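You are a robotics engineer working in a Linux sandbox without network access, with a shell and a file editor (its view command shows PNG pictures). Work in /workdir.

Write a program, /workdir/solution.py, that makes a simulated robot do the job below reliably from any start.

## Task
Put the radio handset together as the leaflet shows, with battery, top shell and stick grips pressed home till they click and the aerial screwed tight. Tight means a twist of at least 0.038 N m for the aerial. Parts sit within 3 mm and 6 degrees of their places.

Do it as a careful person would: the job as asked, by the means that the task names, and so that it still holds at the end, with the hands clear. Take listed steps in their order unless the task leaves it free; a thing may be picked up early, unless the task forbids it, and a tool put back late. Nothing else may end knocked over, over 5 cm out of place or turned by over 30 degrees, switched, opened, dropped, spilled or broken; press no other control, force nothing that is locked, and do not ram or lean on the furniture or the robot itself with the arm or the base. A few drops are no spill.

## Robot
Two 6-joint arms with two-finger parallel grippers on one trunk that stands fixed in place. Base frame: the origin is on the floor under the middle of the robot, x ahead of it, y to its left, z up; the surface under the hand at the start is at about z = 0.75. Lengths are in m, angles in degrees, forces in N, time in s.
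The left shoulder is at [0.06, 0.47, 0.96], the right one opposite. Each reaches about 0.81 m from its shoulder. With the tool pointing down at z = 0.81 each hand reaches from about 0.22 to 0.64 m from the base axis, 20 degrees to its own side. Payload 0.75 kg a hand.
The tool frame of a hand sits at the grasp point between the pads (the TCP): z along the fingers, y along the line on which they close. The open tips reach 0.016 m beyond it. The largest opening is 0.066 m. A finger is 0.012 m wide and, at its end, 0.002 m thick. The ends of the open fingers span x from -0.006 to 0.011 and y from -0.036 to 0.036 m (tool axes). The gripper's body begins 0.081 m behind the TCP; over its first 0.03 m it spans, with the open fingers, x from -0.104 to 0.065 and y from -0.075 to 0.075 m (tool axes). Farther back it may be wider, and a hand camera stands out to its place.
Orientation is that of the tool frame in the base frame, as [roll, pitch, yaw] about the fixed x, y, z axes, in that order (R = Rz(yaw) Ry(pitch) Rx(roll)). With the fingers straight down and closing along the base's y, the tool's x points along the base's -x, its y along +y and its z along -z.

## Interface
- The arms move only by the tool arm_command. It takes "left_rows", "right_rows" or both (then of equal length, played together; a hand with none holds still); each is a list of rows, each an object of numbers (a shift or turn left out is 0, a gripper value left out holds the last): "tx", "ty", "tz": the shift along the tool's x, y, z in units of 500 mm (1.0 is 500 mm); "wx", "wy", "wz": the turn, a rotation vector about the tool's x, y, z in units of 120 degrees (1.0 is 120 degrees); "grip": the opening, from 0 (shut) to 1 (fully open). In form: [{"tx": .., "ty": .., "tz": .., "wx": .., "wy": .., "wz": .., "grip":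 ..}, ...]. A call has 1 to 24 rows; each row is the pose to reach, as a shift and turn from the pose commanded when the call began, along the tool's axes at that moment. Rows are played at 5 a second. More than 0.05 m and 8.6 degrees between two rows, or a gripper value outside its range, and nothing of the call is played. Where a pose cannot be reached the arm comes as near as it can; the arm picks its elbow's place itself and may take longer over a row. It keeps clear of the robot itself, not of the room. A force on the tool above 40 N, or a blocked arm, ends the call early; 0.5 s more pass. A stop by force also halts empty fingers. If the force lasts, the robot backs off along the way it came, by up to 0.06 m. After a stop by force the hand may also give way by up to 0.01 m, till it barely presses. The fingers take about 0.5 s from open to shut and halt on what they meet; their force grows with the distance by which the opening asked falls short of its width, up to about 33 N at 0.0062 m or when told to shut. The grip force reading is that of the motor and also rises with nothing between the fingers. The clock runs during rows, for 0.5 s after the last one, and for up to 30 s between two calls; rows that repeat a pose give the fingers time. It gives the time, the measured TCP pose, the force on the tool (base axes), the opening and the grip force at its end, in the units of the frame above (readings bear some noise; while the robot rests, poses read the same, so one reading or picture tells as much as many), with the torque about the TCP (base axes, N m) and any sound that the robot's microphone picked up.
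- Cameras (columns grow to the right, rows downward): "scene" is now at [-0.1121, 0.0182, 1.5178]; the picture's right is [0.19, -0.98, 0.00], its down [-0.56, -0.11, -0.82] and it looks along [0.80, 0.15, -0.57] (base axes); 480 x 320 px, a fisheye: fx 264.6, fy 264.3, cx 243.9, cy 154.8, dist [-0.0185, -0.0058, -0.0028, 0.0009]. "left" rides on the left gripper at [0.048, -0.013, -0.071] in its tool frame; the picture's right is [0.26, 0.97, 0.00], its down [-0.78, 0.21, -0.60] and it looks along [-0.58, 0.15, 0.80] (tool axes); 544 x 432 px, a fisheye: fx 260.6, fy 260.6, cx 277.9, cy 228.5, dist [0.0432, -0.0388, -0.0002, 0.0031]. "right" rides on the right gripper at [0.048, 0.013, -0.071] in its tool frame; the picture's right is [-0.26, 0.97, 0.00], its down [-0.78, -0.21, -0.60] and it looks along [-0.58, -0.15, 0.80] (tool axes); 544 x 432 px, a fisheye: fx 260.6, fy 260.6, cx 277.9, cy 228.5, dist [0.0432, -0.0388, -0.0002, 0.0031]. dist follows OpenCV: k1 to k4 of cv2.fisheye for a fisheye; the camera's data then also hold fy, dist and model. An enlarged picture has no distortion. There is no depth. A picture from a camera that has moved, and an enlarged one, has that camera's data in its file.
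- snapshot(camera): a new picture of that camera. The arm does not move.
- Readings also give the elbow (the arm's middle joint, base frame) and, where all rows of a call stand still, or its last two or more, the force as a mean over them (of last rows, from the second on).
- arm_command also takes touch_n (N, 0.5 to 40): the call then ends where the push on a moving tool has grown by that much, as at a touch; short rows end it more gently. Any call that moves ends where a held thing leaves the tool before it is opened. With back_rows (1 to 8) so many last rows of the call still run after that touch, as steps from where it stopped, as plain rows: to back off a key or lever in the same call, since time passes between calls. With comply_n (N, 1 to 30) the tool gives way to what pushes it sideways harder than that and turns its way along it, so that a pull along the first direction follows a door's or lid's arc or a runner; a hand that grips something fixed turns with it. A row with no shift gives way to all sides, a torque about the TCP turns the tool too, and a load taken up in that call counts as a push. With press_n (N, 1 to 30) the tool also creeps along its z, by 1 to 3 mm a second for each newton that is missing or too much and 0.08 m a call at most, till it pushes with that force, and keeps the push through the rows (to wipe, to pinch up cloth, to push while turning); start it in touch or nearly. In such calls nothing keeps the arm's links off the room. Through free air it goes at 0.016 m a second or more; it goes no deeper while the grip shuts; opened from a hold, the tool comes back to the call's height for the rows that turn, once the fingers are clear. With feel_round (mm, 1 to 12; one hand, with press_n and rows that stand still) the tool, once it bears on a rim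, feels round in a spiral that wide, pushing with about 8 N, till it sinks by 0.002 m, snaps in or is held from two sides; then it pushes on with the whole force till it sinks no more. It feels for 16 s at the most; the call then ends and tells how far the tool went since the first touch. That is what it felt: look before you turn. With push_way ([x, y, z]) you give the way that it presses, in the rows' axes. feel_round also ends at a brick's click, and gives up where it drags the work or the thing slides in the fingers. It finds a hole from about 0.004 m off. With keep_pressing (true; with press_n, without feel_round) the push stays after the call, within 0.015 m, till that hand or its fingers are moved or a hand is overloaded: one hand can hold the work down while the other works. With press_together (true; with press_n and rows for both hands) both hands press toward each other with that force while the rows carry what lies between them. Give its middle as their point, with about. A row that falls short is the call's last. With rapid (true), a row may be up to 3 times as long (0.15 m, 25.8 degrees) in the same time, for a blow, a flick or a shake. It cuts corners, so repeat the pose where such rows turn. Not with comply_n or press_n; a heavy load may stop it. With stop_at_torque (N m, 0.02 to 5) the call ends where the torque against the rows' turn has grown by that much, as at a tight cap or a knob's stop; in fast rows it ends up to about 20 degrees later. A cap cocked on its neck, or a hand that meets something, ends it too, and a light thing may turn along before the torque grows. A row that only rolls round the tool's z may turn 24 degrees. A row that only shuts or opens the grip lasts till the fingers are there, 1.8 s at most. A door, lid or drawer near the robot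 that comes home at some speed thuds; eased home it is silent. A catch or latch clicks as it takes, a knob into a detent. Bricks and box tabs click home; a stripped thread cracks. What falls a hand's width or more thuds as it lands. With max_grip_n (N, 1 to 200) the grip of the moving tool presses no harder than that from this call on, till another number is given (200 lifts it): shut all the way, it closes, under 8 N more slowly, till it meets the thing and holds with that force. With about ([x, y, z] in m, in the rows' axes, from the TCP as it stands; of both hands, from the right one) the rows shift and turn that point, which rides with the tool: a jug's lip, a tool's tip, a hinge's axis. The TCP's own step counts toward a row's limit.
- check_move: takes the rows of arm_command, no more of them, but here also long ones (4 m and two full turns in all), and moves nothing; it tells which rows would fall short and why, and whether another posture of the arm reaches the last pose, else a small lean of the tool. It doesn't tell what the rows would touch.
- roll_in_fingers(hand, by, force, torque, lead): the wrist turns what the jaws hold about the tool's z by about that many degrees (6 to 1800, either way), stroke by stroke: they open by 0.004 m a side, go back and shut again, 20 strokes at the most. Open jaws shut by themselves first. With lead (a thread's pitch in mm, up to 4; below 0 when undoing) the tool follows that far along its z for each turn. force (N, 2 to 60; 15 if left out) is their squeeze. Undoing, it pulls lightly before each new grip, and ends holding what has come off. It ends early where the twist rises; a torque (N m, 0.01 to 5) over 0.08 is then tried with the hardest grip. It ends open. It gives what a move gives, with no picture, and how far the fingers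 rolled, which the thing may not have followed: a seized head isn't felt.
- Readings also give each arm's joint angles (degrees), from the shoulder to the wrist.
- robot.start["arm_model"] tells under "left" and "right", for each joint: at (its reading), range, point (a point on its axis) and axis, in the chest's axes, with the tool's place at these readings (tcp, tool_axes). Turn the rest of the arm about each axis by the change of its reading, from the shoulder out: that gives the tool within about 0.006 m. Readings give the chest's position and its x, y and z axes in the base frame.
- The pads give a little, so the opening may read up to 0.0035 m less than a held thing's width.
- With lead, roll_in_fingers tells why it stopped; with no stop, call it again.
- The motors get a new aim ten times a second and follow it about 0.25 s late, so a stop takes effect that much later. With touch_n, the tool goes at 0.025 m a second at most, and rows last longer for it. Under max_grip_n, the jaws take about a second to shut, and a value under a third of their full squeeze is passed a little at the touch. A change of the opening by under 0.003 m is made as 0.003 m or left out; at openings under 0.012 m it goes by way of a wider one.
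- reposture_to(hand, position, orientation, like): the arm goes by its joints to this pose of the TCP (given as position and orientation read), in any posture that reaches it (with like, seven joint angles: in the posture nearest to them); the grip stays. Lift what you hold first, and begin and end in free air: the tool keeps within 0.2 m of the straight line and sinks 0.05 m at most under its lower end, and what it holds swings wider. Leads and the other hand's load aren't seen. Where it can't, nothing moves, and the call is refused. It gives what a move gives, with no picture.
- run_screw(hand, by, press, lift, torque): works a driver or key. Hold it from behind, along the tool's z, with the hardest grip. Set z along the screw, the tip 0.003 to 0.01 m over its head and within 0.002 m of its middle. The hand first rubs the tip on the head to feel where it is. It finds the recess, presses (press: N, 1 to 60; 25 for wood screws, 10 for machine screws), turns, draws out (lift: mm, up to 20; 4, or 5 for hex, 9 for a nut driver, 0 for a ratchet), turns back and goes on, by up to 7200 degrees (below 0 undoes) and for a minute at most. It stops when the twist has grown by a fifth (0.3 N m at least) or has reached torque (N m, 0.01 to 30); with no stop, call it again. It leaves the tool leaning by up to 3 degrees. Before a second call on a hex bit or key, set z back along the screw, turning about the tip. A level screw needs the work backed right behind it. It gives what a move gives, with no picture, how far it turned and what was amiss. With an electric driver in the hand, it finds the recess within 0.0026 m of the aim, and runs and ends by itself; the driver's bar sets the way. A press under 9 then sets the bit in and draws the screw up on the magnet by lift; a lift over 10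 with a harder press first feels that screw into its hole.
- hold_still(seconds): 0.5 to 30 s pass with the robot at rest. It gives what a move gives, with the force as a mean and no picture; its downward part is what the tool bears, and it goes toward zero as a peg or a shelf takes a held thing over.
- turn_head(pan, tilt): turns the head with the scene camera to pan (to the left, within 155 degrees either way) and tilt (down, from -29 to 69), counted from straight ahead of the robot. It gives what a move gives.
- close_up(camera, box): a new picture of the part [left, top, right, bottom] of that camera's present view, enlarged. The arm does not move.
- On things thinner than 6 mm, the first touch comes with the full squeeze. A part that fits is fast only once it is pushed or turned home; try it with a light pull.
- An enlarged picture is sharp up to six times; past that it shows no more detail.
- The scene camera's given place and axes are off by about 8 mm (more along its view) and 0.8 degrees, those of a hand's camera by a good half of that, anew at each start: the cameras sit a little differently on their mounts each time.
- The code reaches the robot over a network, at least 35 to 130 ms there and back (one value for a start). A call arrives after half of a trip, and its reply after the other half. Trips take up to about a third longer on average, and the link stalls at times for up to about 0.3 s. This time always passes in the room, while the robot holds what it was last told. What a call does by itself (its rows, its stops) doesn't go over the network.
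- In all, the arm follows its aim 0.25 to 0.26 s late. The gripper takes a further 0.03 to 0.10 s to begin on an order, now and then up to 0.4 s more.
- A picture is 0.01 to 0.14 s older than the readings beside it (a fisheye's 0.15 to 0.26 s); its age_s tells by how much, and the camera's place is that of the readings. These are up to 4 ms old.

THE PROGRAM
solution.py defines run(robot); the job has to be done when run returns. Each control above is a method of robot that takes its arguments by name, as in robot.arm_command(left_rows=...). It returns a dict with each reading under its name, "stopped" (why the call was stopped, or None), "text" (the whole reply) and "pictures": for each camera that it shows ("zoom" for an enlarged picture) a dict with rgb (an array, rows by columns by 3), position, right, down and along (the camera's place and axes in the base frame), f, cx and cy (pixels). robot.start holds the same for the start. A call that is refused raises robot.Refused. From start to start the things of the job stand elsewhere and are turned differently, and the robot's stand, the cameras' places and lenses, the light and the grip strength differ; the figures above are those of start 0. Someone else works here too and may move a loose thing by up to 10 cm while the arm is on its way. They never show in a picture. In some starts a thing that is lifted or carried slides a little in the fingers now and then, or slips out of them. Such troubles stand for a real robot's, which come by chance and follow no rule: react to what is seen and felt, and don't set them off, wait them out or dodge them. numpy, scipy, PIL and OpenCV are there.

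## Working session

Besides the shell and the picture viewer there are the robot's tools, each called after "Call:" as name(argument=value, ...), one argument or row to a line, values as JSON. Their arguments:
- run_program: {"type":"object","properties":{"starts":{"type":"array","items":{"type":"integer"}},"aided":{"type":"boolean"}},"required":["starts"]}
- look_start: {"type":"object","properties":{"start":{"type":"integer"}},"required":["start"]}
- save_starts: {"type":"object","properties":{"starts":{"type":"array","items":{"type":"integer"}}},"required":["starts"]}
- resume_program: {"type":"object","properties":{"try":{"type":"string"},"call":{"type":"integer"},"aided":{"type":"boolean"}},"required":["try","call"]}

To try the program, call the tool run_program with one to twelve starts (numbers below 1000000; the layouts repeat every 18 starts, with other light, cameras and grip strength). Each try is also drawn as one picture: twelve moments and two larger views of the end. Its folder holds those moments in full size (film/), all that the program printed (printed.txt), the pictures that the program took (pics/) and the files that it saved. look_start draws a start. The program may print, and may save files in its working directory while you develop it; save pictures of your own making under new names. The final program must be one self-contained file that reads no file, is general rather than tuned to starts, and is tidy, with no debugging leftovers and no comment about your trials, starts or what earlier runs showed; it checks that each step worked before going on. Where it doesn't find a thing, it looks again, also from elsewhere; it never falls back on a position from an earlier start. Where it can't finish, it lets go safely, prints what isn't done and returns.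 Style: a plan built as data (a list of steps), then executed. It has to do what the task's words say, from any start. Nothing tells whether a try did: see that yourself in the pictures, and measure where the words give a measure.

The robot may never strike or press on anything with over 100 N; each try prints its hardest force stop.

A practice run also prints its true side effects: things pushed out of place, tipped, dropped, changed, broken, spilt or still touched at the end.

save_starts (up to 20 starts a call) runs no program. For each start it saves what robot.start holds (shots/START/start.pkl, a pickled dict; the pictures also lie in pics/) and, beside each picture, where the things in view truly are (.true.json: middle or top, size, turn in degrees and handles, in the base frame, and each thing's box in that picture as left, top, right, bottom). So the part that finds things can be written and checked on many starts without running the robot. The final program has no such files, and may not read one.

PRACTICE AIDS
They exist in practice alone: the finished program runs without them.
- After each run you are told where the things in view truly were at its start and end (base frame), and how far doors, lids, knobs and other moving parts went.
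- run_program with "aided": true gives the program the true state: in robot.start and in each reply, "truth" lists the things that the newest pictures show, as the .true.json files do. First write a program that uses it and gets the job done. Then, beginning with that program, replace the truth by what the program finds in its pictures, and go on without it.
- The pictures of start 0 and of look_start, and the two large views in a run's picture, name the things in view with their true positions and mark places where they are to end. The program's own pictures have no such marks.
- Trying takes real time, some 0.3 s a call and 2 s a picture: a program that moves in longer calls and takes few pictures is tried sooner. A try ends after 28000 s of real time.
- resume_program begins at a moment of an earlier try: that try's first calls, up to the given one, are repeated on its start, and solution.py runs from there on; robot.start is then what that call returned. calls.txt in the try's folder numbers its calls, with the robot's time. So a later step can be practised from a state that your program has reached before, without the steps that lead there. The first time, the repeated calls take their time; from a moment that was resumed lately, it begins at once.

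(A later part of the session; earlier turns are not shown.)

View /workdir/m.png

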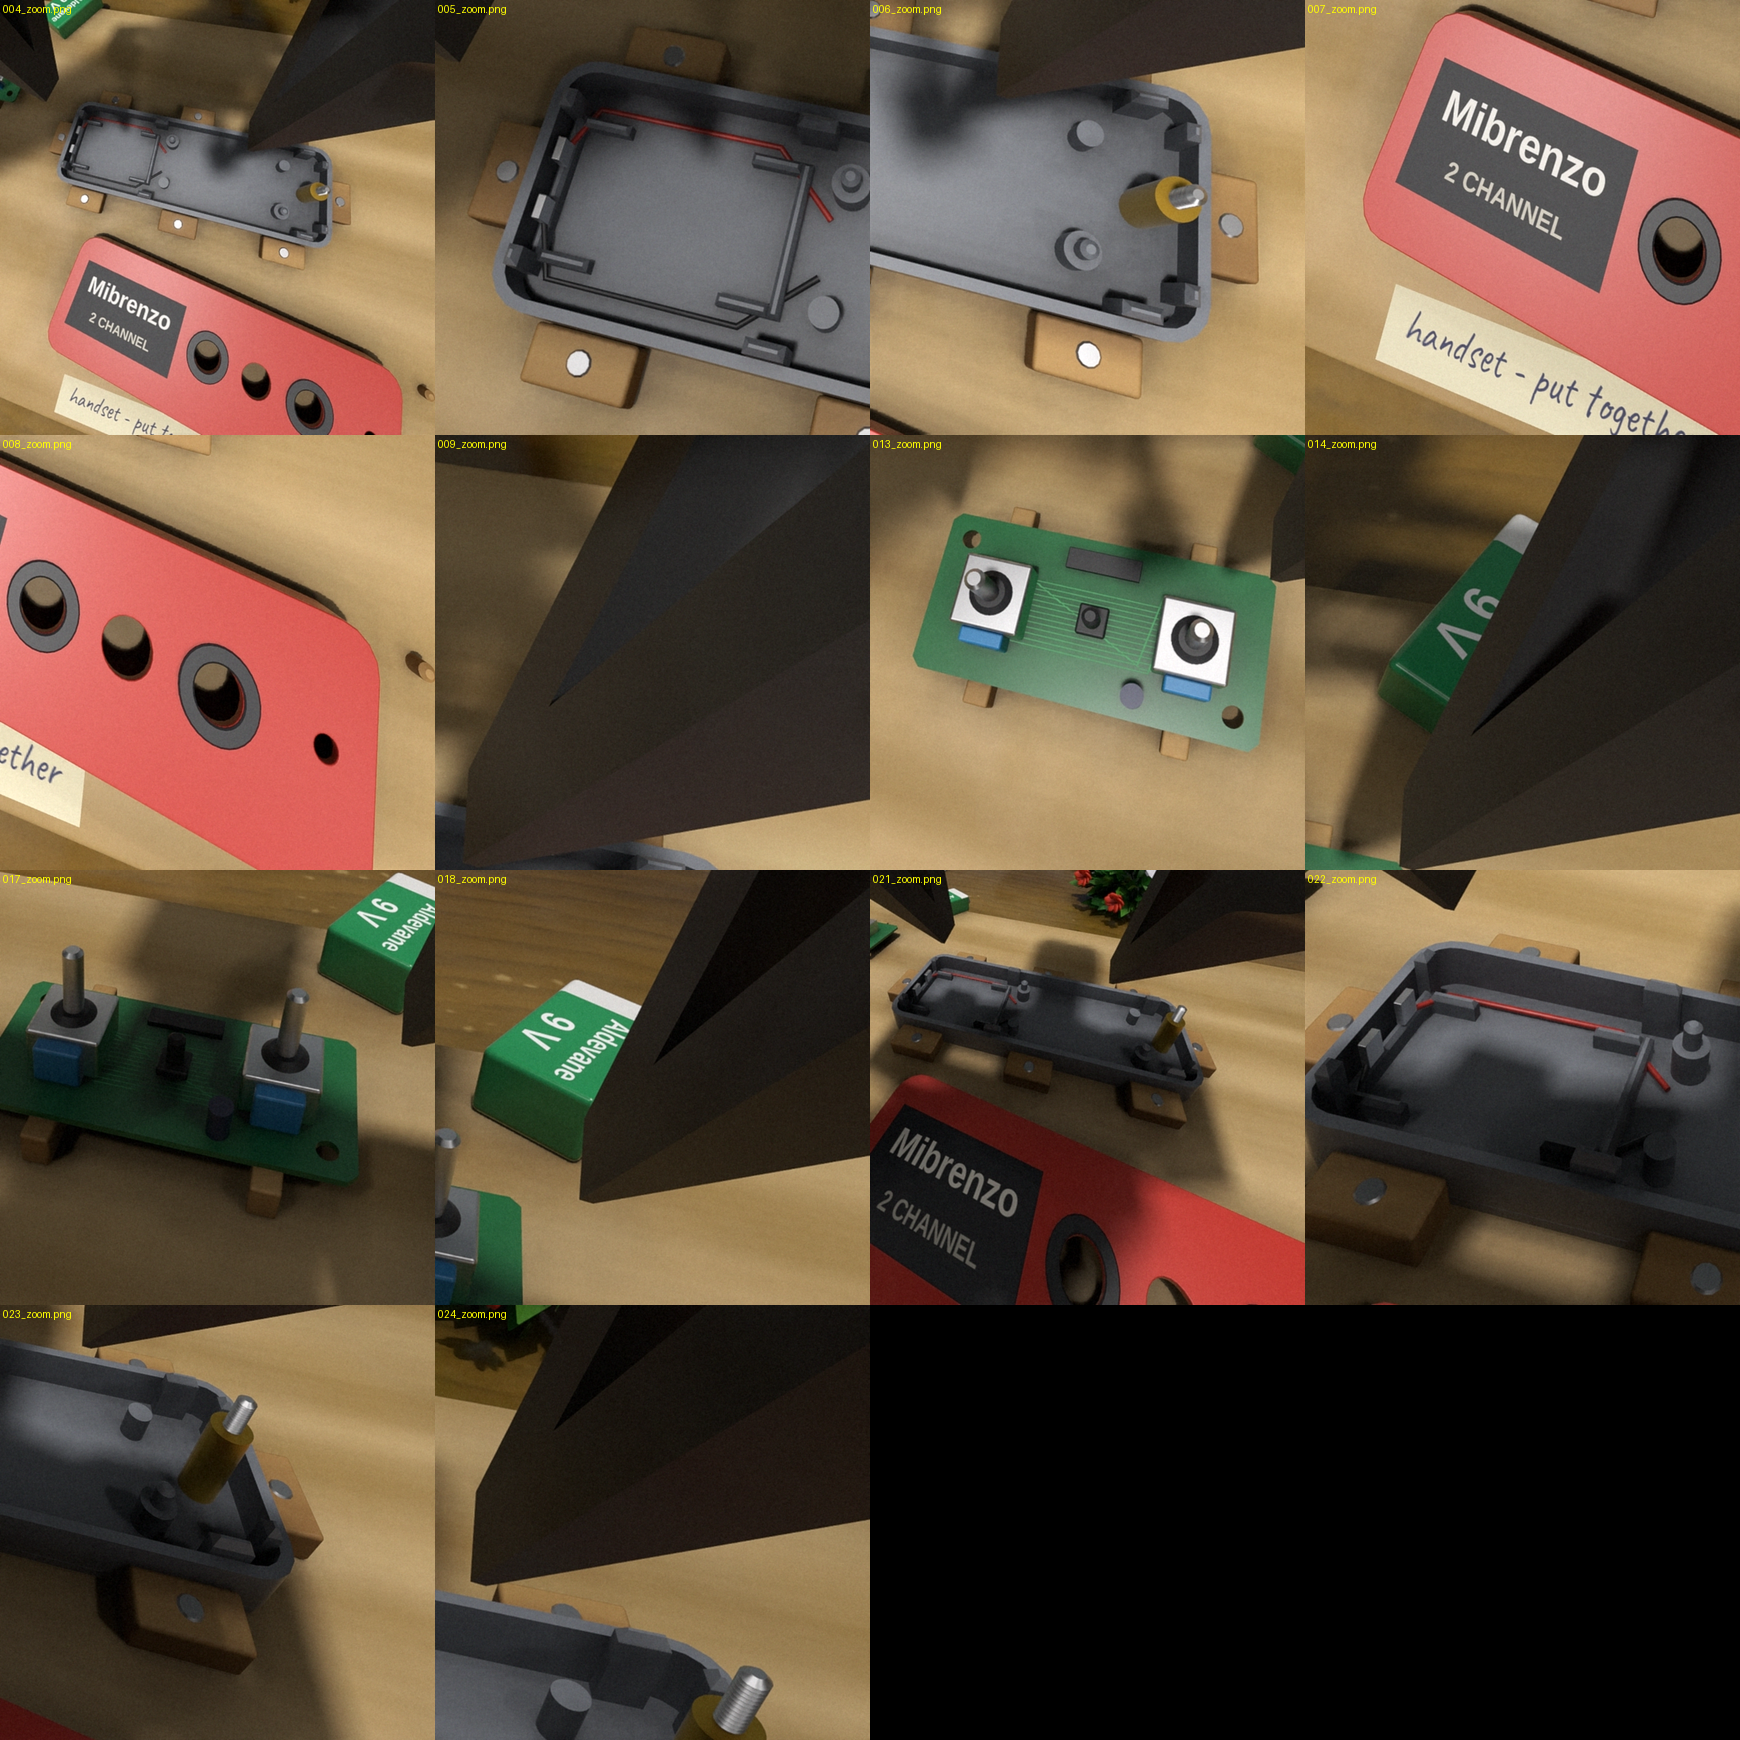

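View /workdir/m2.png

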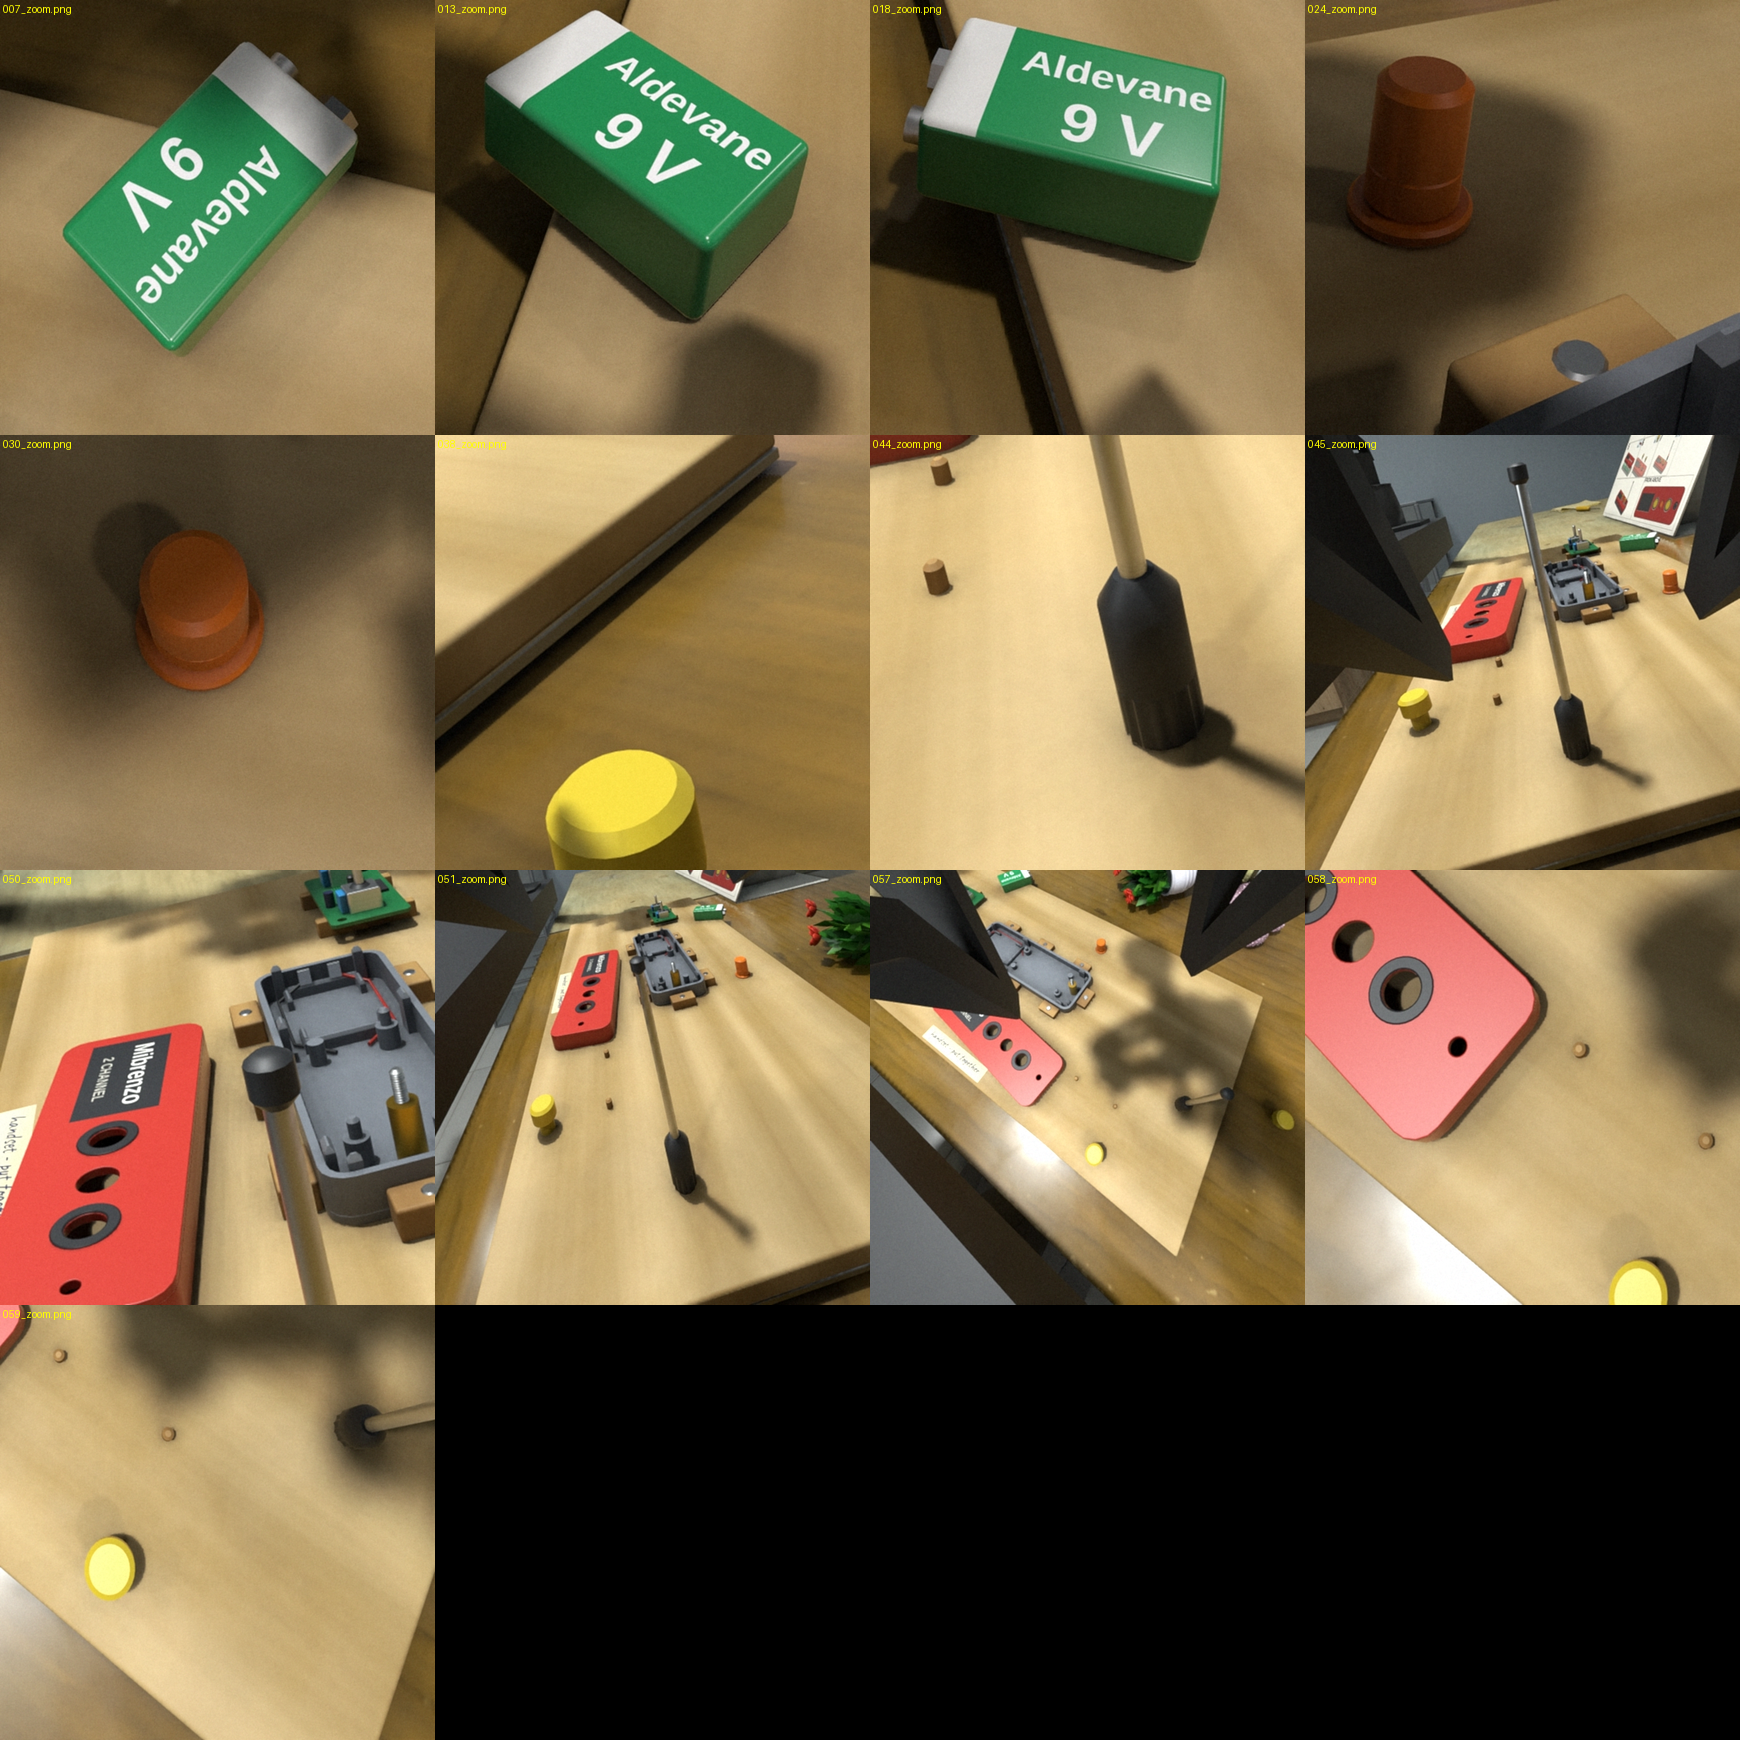

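```bash
cd /workdir; cat dev/lib0.py; echo ----; cat dev/e1.py; echo ----; cat dev/t5.py; echo ----; cat dev/t7.py; ls runs/010_start1 runs/009_start1; sed -n 1,60p runs/009_start1/solution.py | tail -30
```

```text
import numpy as np, cv2, pickle, math
from scipy.spatial.transform import Rotation as Rot
from PIL import Image
np.set_printoptions(precision=4,suppress=True,linewidth=160)
def pose(p,R):
    T=np.eye(4); T[:3,:3]=R; T[:3,3]=p; return T
def rpy(a): return Rot.from_euler('xyz',a,degrees=True).as_matrix()
def Rz(a): return rpy([0,0,a])
def Ry(a): return rpy([0,a,0])
def Rx(a): return rpy([a,0,0])
DOWN=rpy([180,0,180])
class Arm:
    def __init__(s,robot,side):
        s.robot=robot; s.side=side; s.r=robot.start
        s.cmd=s.read()
        s.grip=1.0
    def read(s): return pose(s.r[s.side+'_position'],rpy(s.r[s.side+'_orientation']))
    def rows(s,T,step=0.04,turn=7.5):
        D=np.linalg.inv(s.cmd)@T
        rv=Rot.from_matrix(D[:3,:3]).as_rotvec(degrees=True); t=D[:3,3]
        n=int(max(1,math.ceil(np.linalg.norm(t)/step),math.ceil(np.linalg.norm(rv)/turn)))
        return n,t,rv
    def go(s,T,grip=None,step=0.04,turn=7.5,hold=0,**kw):
        if grip is not None: s.grip=grip
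        while True:
            n,t,rv=s.rows(T,step,turn)
            m=min(n,24-hold)
            rows=[]
            for i in list(range(1,m+1))+[m]*hold:
                a=t*i/n/0.5; b=rv*i/n/120
                rows.append(dict(tx=a[0],ty=a[1],tz=a[2],wx=b[0],wy=b[1],wz=b[2],grip=s.grip))
            rows=[{k:float(v) for k,v in r.items()} for r in rows]
            s.r=s.robot.arm_command(**{s.side+'_rows':rows},**kw)
            s.cmd=s.cmd@pose(t*m/n,Rot.from_rotvec(rv*m/n,degrees=True).as_matrix())
            if s.r['stopped'] or m==n: return s.r
    def show(s,tag=''):
        r=s.r; k=s.side
        print(tag,k,'t',r['time'],'cmd',s.cmd[:3,3],Rot.from_matrix(s.cmd[:3,:3]).as_euler('xyz',degrees=True).round(1),'pos',r[k+'_position'],r[k+'_orientation'],'F',r[k+'_wrist_force'],'T',r[k+'_ft_torque'],'w',r[k+'_width'],r[k+'_grip_force'],'stop',r['stopped'])
def proj(cam,P):
    P=np.atleast_2d(P)-cam['position']
    X=P@np.array([cam['right'],cam['down'],cam['along']]).T
    if cam.get('model')=='fisheye':
        r=np.hypot(X[:,0],X[:,1]); th=np.arctan2(r,X[:,2]); k=cam['dist']
        td=th*(1+k[0]*th**2+k[1]*th**4+k[2]*th**6+k[3]*th**8)
        sc=td/np.maximum(r,1e-9)
        return np.c_[cam['f']*X[:,0]*sc+cam['cx'],cam['fy']*X[:,1]*sc+cam['cy']]
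    return np.c_[cam['f']*X[:,0]/X[:,2]+cam['cx'],cam['f']*X[:,1]/X[:,2]+cam['cy']]
def zoom_at(robot,camname,cam,P,half):
    u,v=proj(cam,P)[0]
    H,W=cam['rgb'].shape[:2]
    b=[int(max(0,u-half)),int(max(0,v-half)),int(min(W,u+half)),int(min(H,v+half))]
    r=robot.close_up(camera=camname,box=b)
    print('zoom',b,r['text'])
    return r['pictures']['zoom']
CAMP={'left':np.array([0.048,-0.013,-0.071]),'right':np.array([0.048,0.013,-0.071])}
def view(robot,A,P,R,cpos,half,safe=None):
    T=pose(np.array(cpos)-R@CAMP[A.side],R)
    if safe:
        U=A.cmd.copy(); U[2,3]=max(safe,U[2,3]); A.go(U)
        U=T.copy(); U[2,3]=max(safe,U[2,3]); A.go(U)
    A.go(T,hold=2); A.show()
    cam=robot.snapshot(camera=A.side)['pictures'][A.side]
    for p,h in zip(P,half): zoom_at(robot,A.side,cam,p,h)
    return cam
def aim(robot,A,P,yaw,pitch,dist,half,safe=None,off=(0,-0.3),more=()):
    # camera looks at P; tool yawed and pitched
    R=Rz(yaw)@Ry(pitch)@DOWN
    sg=1 if A.side=='left' else -1
    al=np.array([-0.58,0.15*sg,0.80]); dn=np.array([-0.78,0.21*sg,-0.60]); rt=np.array([0.26*sg,0.97,0])
    d=al+off[0]*rt+off[1]*dn; d/=np.linalg.norm(d)
    return view(robot,A,[P]+[m[0] for m in more],R,np.array(P)-dist*R@d,[half]+[m[1] for m in more],safe)
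REC=[]
def record(robot,A,P,half,tag=''):
    T=A.read(); sg=1 if A.side=='left' else -1
    c0=robot.start['pictures'][A.side]; T0=pose(robot.start[A.side+'_position'],rpy(robot.start[A.side+'_orientation']))
    D=T@np.linalg.inv(T0)
    cam=dict(c0); cam['position']=D[:3,:3]@c0['position']+D[:3,3]
    for k in ('right','down','along'): cam[k]=D[:3,:3]@c0[k]
    u,v=proj(cam,P)[0]
    b=[int(max(0,u-half)),int(max(0,v-half)),int(min(544,u+half)),int(min(432,v+half))]
    z=robot.close_up(camera=A.side,box=b)['pictures']['zoom']
    REC.append(dict(side=A.side,tag=tag,cam=z,r={k:v for k,v in A.r.items() if k not in('pictures','text')},cmd=A.cmd.copy(),box=b))
def campose(A,P,yaw,pitch,dist,roll=0,off=(0,-0.35)):
    R=Rz(yaw)@Ry(pitch)@Rx(roll)@DOWN
    sg=1 if A.side=='left' else -1
    al=np.array([-0.58,0.15*sg,0.80]); dn=np.array([-0.78,0.21*sg,-0.60]); rt=np.array([0.26*sg,0.97,0])
    d=al+off[0]*rt+off[1]*dn; d/=np.linalg.norm(d)
    return pose(np.array(P)-dist*R@d-R@CAMP[A.side],R)
def reachable(A,T,lim=0.585):
    w=T[:3,3]-0.2*T[:3,2]
    return np.linalg.norm(w-np.array([0.06,0.47 if A.side=='left' else -0.47,0.96]))<lim
----
from scipy.spatial.transform import Rotation
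def unit(v): return v/np.linalg.norm(v,axis=-1,keepdims=True)
def turn(v): return Rotation.from_rotvec(v).as_matrix()
def turn_of(R): return Rotation.from_matrix(R).as_rotvec()
def carry(T,p): return np.asarray(p)@T[:3,:3].T+T[:3,3]
LOG=[]
def run(robot):
    L=Arm(robot,'left'); R=Arm(robot,'right'); K=Kin(robot.start['arm_model']['left'])
    def q(): return np.radians(L.r['left_joint angles'])[J6]
    def log(tag,pr=True):
        qc=K.ik(L.cmd,q()); qr=K.ik(L.read(),q())
        LOG.append((tag,qc,q(),qr,L.cmd.copy(),L.read(),L.r['left_wrist_force']))
        if pr: print(tag,'t',L.r['time'],'q',np.degrees(qr).round(2),'q-c',np.degrees(qr-qc).round(2),'p',(L.read()[:3,3]*1e3).round(1),'c',(L.cmd[:3,3]*1e3).round(1),'F',L.r['left_wrist_force'],L.r['stopped'] or '')
    R.go(pose([0.30,-0.3,1.0],DOWN))
    T=pose([0.31,0.09,0.83],Rz(-90)@DOWN)
    L.go(T,hold=2,grip=0); log('go')
    q0=K.ik(T,q())
    for a in list(np.arange(0,1.6,0.15))+list(np.arange(1.5,-1.6,-0.3)):
        L.go(K.fk(q0+np.radians(a)*np.array([1,1,-1,1,1,1]))[0]); log('ramp %.2f'%a)
    robot.hold_still(seconds=3); L.r=robot.hold_still(seconds=0.5); log('still')
    L.go(T); log('back')
    L.go(pose([0.31,0.09,0.80],T[:3,:3])); log('down')
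    L.go(pose([0.31,0.09,0.75],T[:3,:3]),touch_n=4,step=0.005); log('touch'); print(L.r['text'][:200])
    L.cmd=L.read()
    L.go(L.cmd); log('zero')
    for i in range(8):
        L.go(L.cmd@pose([0,0,0.005],np.eye(3))); log('push')
    for i in range(4):
        L.go(L.cmd@pose([0,0,-0.015],np.eye(3))); log('up')
    L.go(L.cmd@pose([0,0,-0.03],np.eye(3))); log('up')
    L.go(L.cmd@pose([0,0,0.03],np.eye(3))); log('down')
    L.go(L.cmd@pose([0,0,0.02],np.eye(3))); log('down')
    L.go(L.cmd,hold=15,press_n=15); log('press'); print(L.r['text'])
    L.go(L.cmd); log('zero')
    L.go(L.cmd@pose([0,0,-0.03],np.eye(3))); log('up')
    L.go(L.cmd@pose([0,0,-0.04],np.eye(3))); log('up')
    L.go(L.cmd@pose([0,0,0.03],np.eye(3))); log('down')
    pickle.dump(LOG,open('log.pkl','wb'))
----
from dv import *
d=pickle.load(open('/workdir/runs/009_start1/rec.pkl','rb'))
Ts=pickle.load(open('poses009.pkl','rb'))
T0=pose([0.365,0,0.764])
class Kin:
    def __init__(s,m):
        k=[0,1,3,4,5,6]; s.at=np.radians(m['at'])[k]; s.pt=np.array(m['point'])[k]+[0,0,0.96]; s.ax=unit(np.array(m['axis'])[k])
        s.T=pose(np.array(m['tcp'])+[0,0,0.96],Rotation.from_matrix(np.array(m['tool_axes']).T).as_matrix())
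    def fk(s,q):
        T=np.eye(4); pts=[];axs=[]
        for p,a,dq in zip(s.pt,s.ax,q-s.at):
            pts.append(carry(T,p)); axs.append(T[:3,:3]@a); R=turn(a*dq); T=T@pose(p-R@p,R)
        return T@s.T,np.array(pts),np.array(axs)
    def jac(s,q,at=None):
        T,p,a=s.fk(q); at=T[:3,3] if at is None else at
        return np.r_[np.cross(a,at-p).T,a.T]
    def ik(s,T,q):
        for _ in range(20):
            C=s.fk(q)[0]; e=np.r_[T[:3,3]-C[:3,3],turn_of(T[:3,:3]@C[:3,:3].T)]
            q=q+np.linalg.solve(s.jac(q),e)
        return q
if __name__=='__main__':
  for side in ('left','right'):
    K=Kin(d['start']['arm_model'][side]); rows=[];E=[];prev=None;D=[]
    print(side, 'zero pose', K.fk(np.zeros(6)))
    for r,T in zip(d['rec'],Ts):
        if r['side']!=side: continue
        q=np.radians(r['r'][side+'_joint angles'])[[0,1,3,4,5,6]]
        Tr=pose(r['r'][side+'_position'],rpy(*r['r'][side+'_orientation']))
        F,p,a=K.fk(q); qc=K.ik(r['cmd'],q); q2=K.ik(Tr,q)
        C=camera_pose(r['cam']); Ct=T0@inv(T)@C
        at=Tr[:3,3]+0.04*Tr[:3,2]
        W=Ct@inv(C); e=np.r_[carry(W,at)-at,turn_of(W)]
        dq=np.linalg.solve(K.jac(q2,at),e)
        if r['tag']!='far' or len(E)%4==0: print(r['tag'][:3],'fkerr',(gap(F,Tr)[:3]*1e3).round(1),'q',np.degrees(q2).round(1),'q-cmd',np.degrees(q2-qc).round(2),'true-q',np.degrees(dq).round(2))
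        E.append(e)
----
from t5 import *
for side in ('left','right'):
    K=Kin(d['start']['arm_model'][side]); A=[];B=[];A2=[];B2=[]
    for r in d['rec']:
        if r['side']!=side: continue
        q=np.radians(r['r'][side+'_joint angles'])[[0,1,3,4,5,6]]
        Tr=pose(r['r'][side+'_position'],rpy(*r['r'][side+'_orientation']))
        qc=K.ik(r['cmd'],q); q2=K.ik(Tr,q)
        M=np.linalg.inv(K.jac(q2).T)
        A.append(np.c_[M[:3]*(q2-qc),M[:3]]); B.append(r['r'][side+'_wrist_force'])
        A2.append(np.c_[M[3:]*(q2-qc),M[3:]]); B2.append(r['r'][side+'_ft_torque'])
    for a,b in ((A,B),(A2,B2)):
      for sl in (slice(None),slice(26,None)):
        a_=np.concatenate(a[sl]); b_=np.concatenate(b[sl]); x=np.linalg.lstsq(a_,b_,rcond=1e-6)[0]
        print(side,x.round(2),'res',np.std(a_@x-b_).round(3),'of',np.std(b_).round(2))
runs/009_start1:
calls.txt
film
film.png
pics
printed.txt
rec.pkl
solution.py

runs/010_start1:
calls.txt
film
film.png
log.pkl
pics
printed.txt
solution.py
                rows.append(dict(tx=a[0],ty=a[1],tz=a[2],wx=b[0],wy=b[1],wz=b[2],grip=s.grip))
            rows=[{k:float(v) for k,v in r.items()} for r in rows]
            s.r=s.robot.arm_command(**{s.side+'_rows':rows},**kw)
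            s.cmd=s.cmd@pose(t*m/n,Rot.from_rotvec(rv*m/n,degrees=True).as_matrix())
            if s.r['stopped'] or m==n: return s.r
    def show(s,tag=''):
        r=s.r; k=s.side
        print(tag,k,'t',r['time'],'cmd',s.cmd[:3,3],Rot.from_matrix(s.cmd[:3,:3]).as_euler('xyz',degrees=True).round(1),'pos',r[k+'_position'],r[k+'_orientation'],'F',r[k+'_wrist_force'],'T',r[k+'_ft_torque'],'w',r[k+'_width'],r[k+'_grip_force'],'stop',r['stopped'])
def proj(cam,P):
    P=np.atleast_2d(P)-cam['position']
    X=P@np.array([cam['right'],cam['down'],cam['along']]).T
    if cam.get('model')=='fisheye':
        r=np.hypot(X[:,0],X[:,1]); th=np.arctan2(r,X[:,2]); k=cam['dist']
        td=th*(1+k[0]*th**2+k[1]*th**4+k[2]*th**6+k[3]*th**8)
        sc=td/np.maximum(r,1e-9)
        return np.c_[cam['f']*X[:,0]*sc+cam['cx'],cam['fy']*X[:,1]*sc+cam['cy']]
    return np.c_[cam['f']*X[:,0]/X[:,2]+cam['cx'],cam['f']*X[:,1]/X[:,2]+cam['cy']]
def zoom_at(robot,camname,cam,P,half):
    u,v=proj(cam,P)[0]
    H,W=cam['rgb'].shape[:2]
    b=[int(max(0,u-half)),int(max(0,v-half)),int(min(W,u+half)),int(min(H,v+half))]
    r=robot.close_up(camera=camname,box=b)
    print('zoom',b,r['text'])
    return r['pictures']['zoom']
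CAMP={'left':np.array([0.048,-0.013,-0.071]),'right':np.array([0.048,0.013,-0.071])}
def view(robot,A,P,R,cpos,half,safe=None):
    T=pose(np.array(cpos)-R@CAMP[A.side],R)
    if safe:
        U=A.cmd.copy(); U[2,3]=max(safe,U[2,3]); A.go(U)
        U=T.copy(); U[2,3]=max(safe,U[2,3]); A.go(U)
```

```bash
cd /workdir; python3 -c "
import pickle,numpy as np
d=pickle.load(open('shots/1/start.pkl','rb'))
for k,v in d.items():
    if k=='pictures':
        for c,p in v.items(): print(c,{a:(b if a!='rgb' else b.shape) for a,b in p.items()})
    elif k=='text': print(k,v[:1500])
    else: print(k,v)
"
```

```text
stopped None
text time: 0.0
left_position: [0.3872, 0.3239, 1.0424]
left_orientation: [179.5, -1.0, 179.9]
left_wrist_force: [0.9, 0.8, 0.0]
left_ft_torque: [-0.03, -0.05, 0.02]
left_width: 0.0659
left_grip_force: 0.2
left_joint angles: [24.1, 0.6, 0.0, 92.7, -0.1, 87.9, 24.0]
left_elbow: [0.1169, 0.4441, 1.2589]
right_position: [0.3411, -0.0859, 0.9708]
right_orientation: [-179.0, -0.8, -179.6]
right_wrist_force: [0.7, -0.7, 0.8]
right_ft_torque: [0.0, -0.01, -0.03]
right_width: 0.0659
right_grip_force: 0.0
right_joint angles: [53.8, 25.4, 0.0, 71.3, 0.1, 84.6, 53.3]
right_elbow: [0.168, -0.3228, 1.205]
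chest position: [-0.0, 0.0002, 0.96]
chest axes: [[1.0, 0.0, 0.0], [0.0, 1.0, 0.0], [0.0, 0.0, 1.0]]
head pan, tilt: [-2.1, 68.8]
time 0.0
left_position [0.3872, 0.3239, 1.0424]
left_orientation [179.5, -1.0, 179.9]
left_wrist_force [0.9, 0.8, 0.0]
left_ft_torque [-0.03, -0.05, 0.02]
left_width 0.0659
left_grip_force 0.2
left_joint angles [24.1, 0.6, 0.0, 92.7, -0.1, 87.9, 24.0]
left_elbow [0.1169, 0.4441, 1.2589]
right_position [0.3411, -0.0859, 0.9708]
right_orientation [-179.0, -0.8, -179.6]
right_wrist_force [0.7, -0.7, 0.8]
right_ft_torque [0.0, -0.01, -0.03]
right_width 0.0659
right_grip_force 0.0
right_joint angles [53.8, 25.4, 0.0, 71.3, 0.1, 84.6, 53.3]
right_elbow [0.168, -0.3228, 1.205]
chest position [-0.0, 0.0002, 0.96]
chest axes [[1.0, 0.0, 0.0], [0.0, 1.0, 0.0], [0.0, 0.0, 1.0]]
head pan, tilt [-2.1, 68.8]
scene {'position': array([-0.1473, -0.0022,  1.4704]), 'right': array([-0.0361, -0.9993,  0.    ]), 'down': array([-0.9314,  0.0336, -0.3624]), 'along': array([ 0.3621, -0.0131, -0.932 ]), 'f': 264.6, 'cx': 243.9, 'cy': 154.8, 'fy': 264.3, 'dist': array([-0.0185, -0.0058, -0.0028,  0.0009]), 'model': 'fisheye', 'age_s': 0.179, 'rgb': (320, 480, 3)}
right {'position': array([ 0.2948, -0.0747,  1.0418]), 'right': array([ 0.248 ,  0.9685, -0.0207]), 'down': array([ 0.786 , -0.1886,  0.5887]), 'along': array([ 0.5662, -0.1623, -0.808 ]), 'f': 260.6, 'cx': 277.9, 'cy': 228.5, 'fy': 260.6, 'dist': array([ 0.0432, -0.0388, -0.0002,  0.0031]), 'model': 'fisheye', 'age_s': 0.192, 'rgb': (432, 544, 3)}
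left {'position': array([0.3403, 0.3114, 1.1137]), 'right': array([-0.2552,  0.9668,  0.0133]), 'down': array([0.7862, 0.1995, 0.5849]), 'along': array([ 0.5628,  0.1598, -0.811 ]), 'f': 260.6, 'cx': 277.9, 'cy': 228.5, 'fy': 260.6, 'dist': array([ 0.0432, -0.0388, -0.0002,  0.0031]), 'model': 'fisheye', 'age_s': 0.177, 'rgb': (432, 544, 3)}
arm_model {'left': {'at': [24.12, 0.61, 0.0, 92.66, -0.06, 87.88, 23.99], 'range': [[-175.0, 175.0], [-104.0, 70.0], [0.0, 0.0], [2.0, 178.0], [-175.0, 175.0], [-105.0, 126.0], [-175.0, 175.0]], 'point': [[0.06, 0.47, -0.048], [0.06, 0.47, 0.0], [0.06, 0.47, 0.0], [0.1173, 0.4444, 0.2993], [0.2995, 0.3628, 0.2879], [0.3906, 0.322, 0.2822], [0.3888, 0.3229, 0.1775]], 'axis': [[0.0, 0.0, -1.0], [0.4087, 0.9127, 0.0], [0.0, 0.0, 0.0], [0.4087, 0.9127, 0.0], [-0.9112, 0.408, 0.0571], [0.4087, 0.9127, 0.001], [0.0179, -0.0091, 0.9998]], 'slides': [False, False, False, False, False, False, False], 'tcp': [0.3871, 0.3238, 0.0825], 'tool_axes': [[-0.9999, 0.0014, 0.0171], [0.0016, 1.0, 0.0091], [-0.0171, 0.0091, -0.9998]]}, 'right': {'at': [53.76, 25.43, 0.0, 71.3, 0.1, 84.6, 53.3], 'range': [[-175.0, 175.0], [-104.0, 70.0], [0.0, 0.0], [2.0, 178.0], [-175.0, 175.0], [-105.0, 126.0], [-175.0, 175.0]], 'point': [[0.06, -0.47, -0.0481], [0.06, -0.47, 0.0], [0.06, -0.47, 0.0], [0.1679, -0.3227, 0.2454], [0.2854, -0.1625, 0.2219], [0.3441, -0.0824, 0.2102], [0.3425, -0.0843, 0.1055]], 'axis': [[0.0, 0.0, 1.0], [-0.8066, 0.5911, 0.0], [0.0, 0.0, 0.0], [-0.8066, 0.5911, 0.0], [0.5871, 0.801, -0.1171], [-0.8064, 0.5913, 0.0017], [-0.015, -0.0176, -0.9997]], 'slides': [False, False, False, False, False, False, False], 'tcp': [0.3411, -0.0859, 0.0105], 'tool_axes': [[-0.9999, -0.007, 0.0143], [-0.0072, 0.9998, -0.0175], [-0.0142, -0.0176, -0.9997]]}}
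```

```bash
cd /workdir/dev; python3 t7.py; cat ../runs/010_start1/printed.txt | tail -32; cat t6.py
```

```text
left [ 142.37  232.89   25.12  485.11  -21.32 -143.46    3.22   -3.95   -0.62    1.41   -0.93   -3.03] res 4.195 of 8.31
left [  68.43  157.45  133.55   -3.11 -177.28   35.14  316.45   16.7    19.25 -111.32   16.3  -316.66] res 2.144 of 7.59
left [-2.15  2.8   0.58 -5.88  4.91  7.29 -0.08 -0.71 -0.02 -0.08  0.24 -0.03] res 0.068 of 0.1
left [-19.15   2.79   7.71  27.84   1.41  17.55   2.25  -9.12  -3.48   1.15   1.11  -0.04] res 0.038 of 0.1
right [  57.43  161.08  105.36 -101.14 -203.29   14.3     2.26   -1.13   -0.24   -2.88   -0.54   -2.51] res 3.899 of 8.61
right [  -86.47   123.42   134.75 35560.94  -114.98   150.77   668.22   -13.09   -12.64  -245.43   -12.98  -667.91] res 2.449 of 8.07
right [-1.71 -2.96  6.82 -4.89 -5.32  8.04  0.09 -0.53 -0.04  0.05  0.2   0.01] res 0.07 of 0.1
right [-40.65  -0.9    7.09  -6.66  -1.41  20.43  -2.28  -5.75  -2.5   -0.73   0.49   0.08] res 0.034 of 0.09
up t 41.1 q [ 56.33  27.71  91.85  -0.99  59.93 -33.13] q-c [-0.25 -2.44 -0.2   0.03  2.65  0.1 ] p [314.8  93.  850.2] c [314.7  89.5 829.9] F [-1.4, 0.0, -5.9] 
down t 41.9 q [ 56.31  29.09  92.47  -0.97  56.04 -33.19] q-c [-0.21 -4.31 -0.54  0.1   2.96 -0.  ] p [318.6  87.2 836.6] c [315.3  89.5 799.9] F [-0.1, -1.1, 4.2] 
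down t 42.7 q [ 56.3   31.34  93.04  -0.93  53.14 -33.17] q-c [-0.19 -4.41 -0.28  0.18  2.72 -0.02] p [319.2  86.1 816.3] c [315.6  89.5 779.9] F [1.4, -1.6, 3.5] 
press t 46.4 q [ 56.32  35.73  93.41  -1.14  48.19 -33.15] q-c [-0.17 -0.02  0.09 -0.03 -2.23  0.  ] p [320.7  84.2 779.9] c [315.6  89.5 779.9] F [-4.0, 5.4, 17.2] 
time: 46.4
left_position: [0.3207, 0.0842, 0.7799]
left_orientation: [177.8, 1.8, 89.8]
left_wrist_force: [-4.0, 5.4, 17.2]
left_mean force: [-2.31, 3.43, 12.27]
left_ft_torque: [0.24, 0.05, 0.03]
left_width: 0.0006
left_grip_force: 1.6
left_joint angles: [56.3, 35.7, 0.0, 93.4, -1.1, 48.2, -33.2]
left_elbow: [0.184, 0.2841, 1.1689]
right_position: [0.2984, -0.3017, 0.9991]
right_orientation: [179.3, 0.0, 179.8]
right_wrist_force: [0.6, -0.2, 0.4]
right_mean force: [0.9, 1.04, 0.29]
right_ft_torque: [-0.03, 0.03, -0.06]
right_width: 0.0659
right_grip_force: 0.1
right_joint angles: [34.8, -11.5, 0.0, 114.5, 0.6, 76.7, 34.8]
right_elbow: [0.0591, -0.4708, 1.2659]
left joints allow a turn about the tool's z of: [140.0, -200.0]
chest position: [-0.0002, 0.0003, 0.96]
chest axes: [[1.0, 0.0, 0.0003], [0.0, 1.0, -0.0001], [-0.0003, 0.0001, 1.0]]
head pan, tilt: [-2.1, 68.8]
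stops so far: 1, the hardest at 40 N
zero t 47.2 q [ 56.32  35.73  93.41  -1.14  48.19 -33.15] q-c [-0.17 -0.02  0.09 -0.03 -2.23  0.  ] p [320.7  84.2 779.9] c [315.6  89.5 779.9] F [-3.3, 5.5, 17.1] 
up t 47.9 q [ 56.31  34.68  93.4   -0.99  51.1  -33.21] q-c [-0.23  2.4   0.65  0.06 -3.35 -0.01] p [316.7  89.8 788.1] c [315.1  89.5 809.9] F [2.1, -3.5, -5.4] 
up t 48.7 q [ 56.31  29.93  92.92  -0.96  56.55 -33.21] q-c [-0.3   1.76  1.82  0.03 -3.66  0.04] p [315.   92.6 827.8] c [314.4  89.5 849.9] F [0.7, 0.9, -5.6] 
down t 49.5 q [ 56.33  31.82  92.9   -0.97  53.03 -33.22] q-c [-0.22  0.62  0.46  0.07 -2.83 -0.01] p [319.1  85.9 813.1] c [314.9  89.5 819.9] F [-0.3, -0.1, 2.9] 
from t5 import *
from scipy.optimize import least_squares
def grav(K,q):
    T,p,a=K.fk(q); g=np.array([0,0,-9.81])
    # rough point masses: upper arm, forearm, wrist, hand
    ms=[(1.0,(p[1]+p[2])/2,1),(0.9,(p[2]+p[3])/2,2),(0.5,p[4],3),(0.8,carry(T,[0.0,0,-0.11]),5),(0.12,carry(T,[0.05,0,-0.08]),5)]
    return np.array([sum(m*np.cross(c-p[j],g)@a[j] for m,c,l in ms if l>=j) for j in range(6)])
def data(side,d,Ts,T0):
    K=Kin(d['start']['arm_model'][side]); D=[]
    for r,T in zip(d['rec'],Ts):
        if r['side']!=side: continue
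        q=np.radians(r['r'][side+'_joint angles'])[[0,1,3,4,5,6]]
        Tr=pose(r['r'][side+'_position'],rpy(*r['r'][side+'_orientation']))
        C=camera_pose(r['cam']); Ct=T0@inv(T)@C; q2=K.ik(Tr,q); qc=K.ik(r['cmd'],q)
        D.append((q2,inv(K.fk(q2)[0])@C,Ct,grav(K,q2),q2-qc))
    return K,D
if __name__=='__main__':
  for side in ('left','right'):
    K,D=data(side,d,Ts,T0)
    print(side,'mount',D[0][1][:3,3],'grav',D[0][3])
    for use in ('oc','ocb','ocg','ocgb','ocgbs','ocgbsf'):
        def res(x,pri=True):
            o,c,b,g,s,f=x.reshape(6,6); out=[]
            for q,M,Ct,G,fr in D:
                C=step(b)@K.fk(q+o+g*G+s*np.sin(q)+f*np.clip(fr/0.005,-1,1))[0]@M@step(c)
                e=gap(Ct@pose([0,-0.04,0.15]),C@pose([0,-0.04,0.15])); out.append(e/np.array([3e-4]*3+[2e-3]*3))
            if not pri: return np.array(out)*np.array([.3]*3+[.115]*3)
            sd=np.array([[0.03]*6,[0.005]*3+[0.01]*3,[0.005]*3+[0.01]*3,[0.01]*6,[0.01]*6,[0.01]*6])*np.array([1 if k in use else 1e-4 for k in 'ocbgsf'])[:,None]
            return np.r_[np.ravel(out),x/sd.ravel()]
        r=least_squares(res,np.zeros(36),x_scale=1e-3,max_nfev=8); e=res(r.x,False); X=r.x.reshape(6,6)
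        print(use,'rms mm/deg',e.std(0).round(2))
        if use in('oc','ocg','ocgbsf'):
            print('   off',np.degrees(X[0]).round(2),'cam',(X[1,:3]*1e3).round(1),np.degrees(X[1,3:]).round(2),'base',(X[2,:3]*1e3).round(1),np.degrees(X[2,3:]).round(2))
            print('   g',np.degrees(X[3]).round(2),'s',np.degrees(X[4]).round(2),'f',np.degrees(X[5]).round(2))
```

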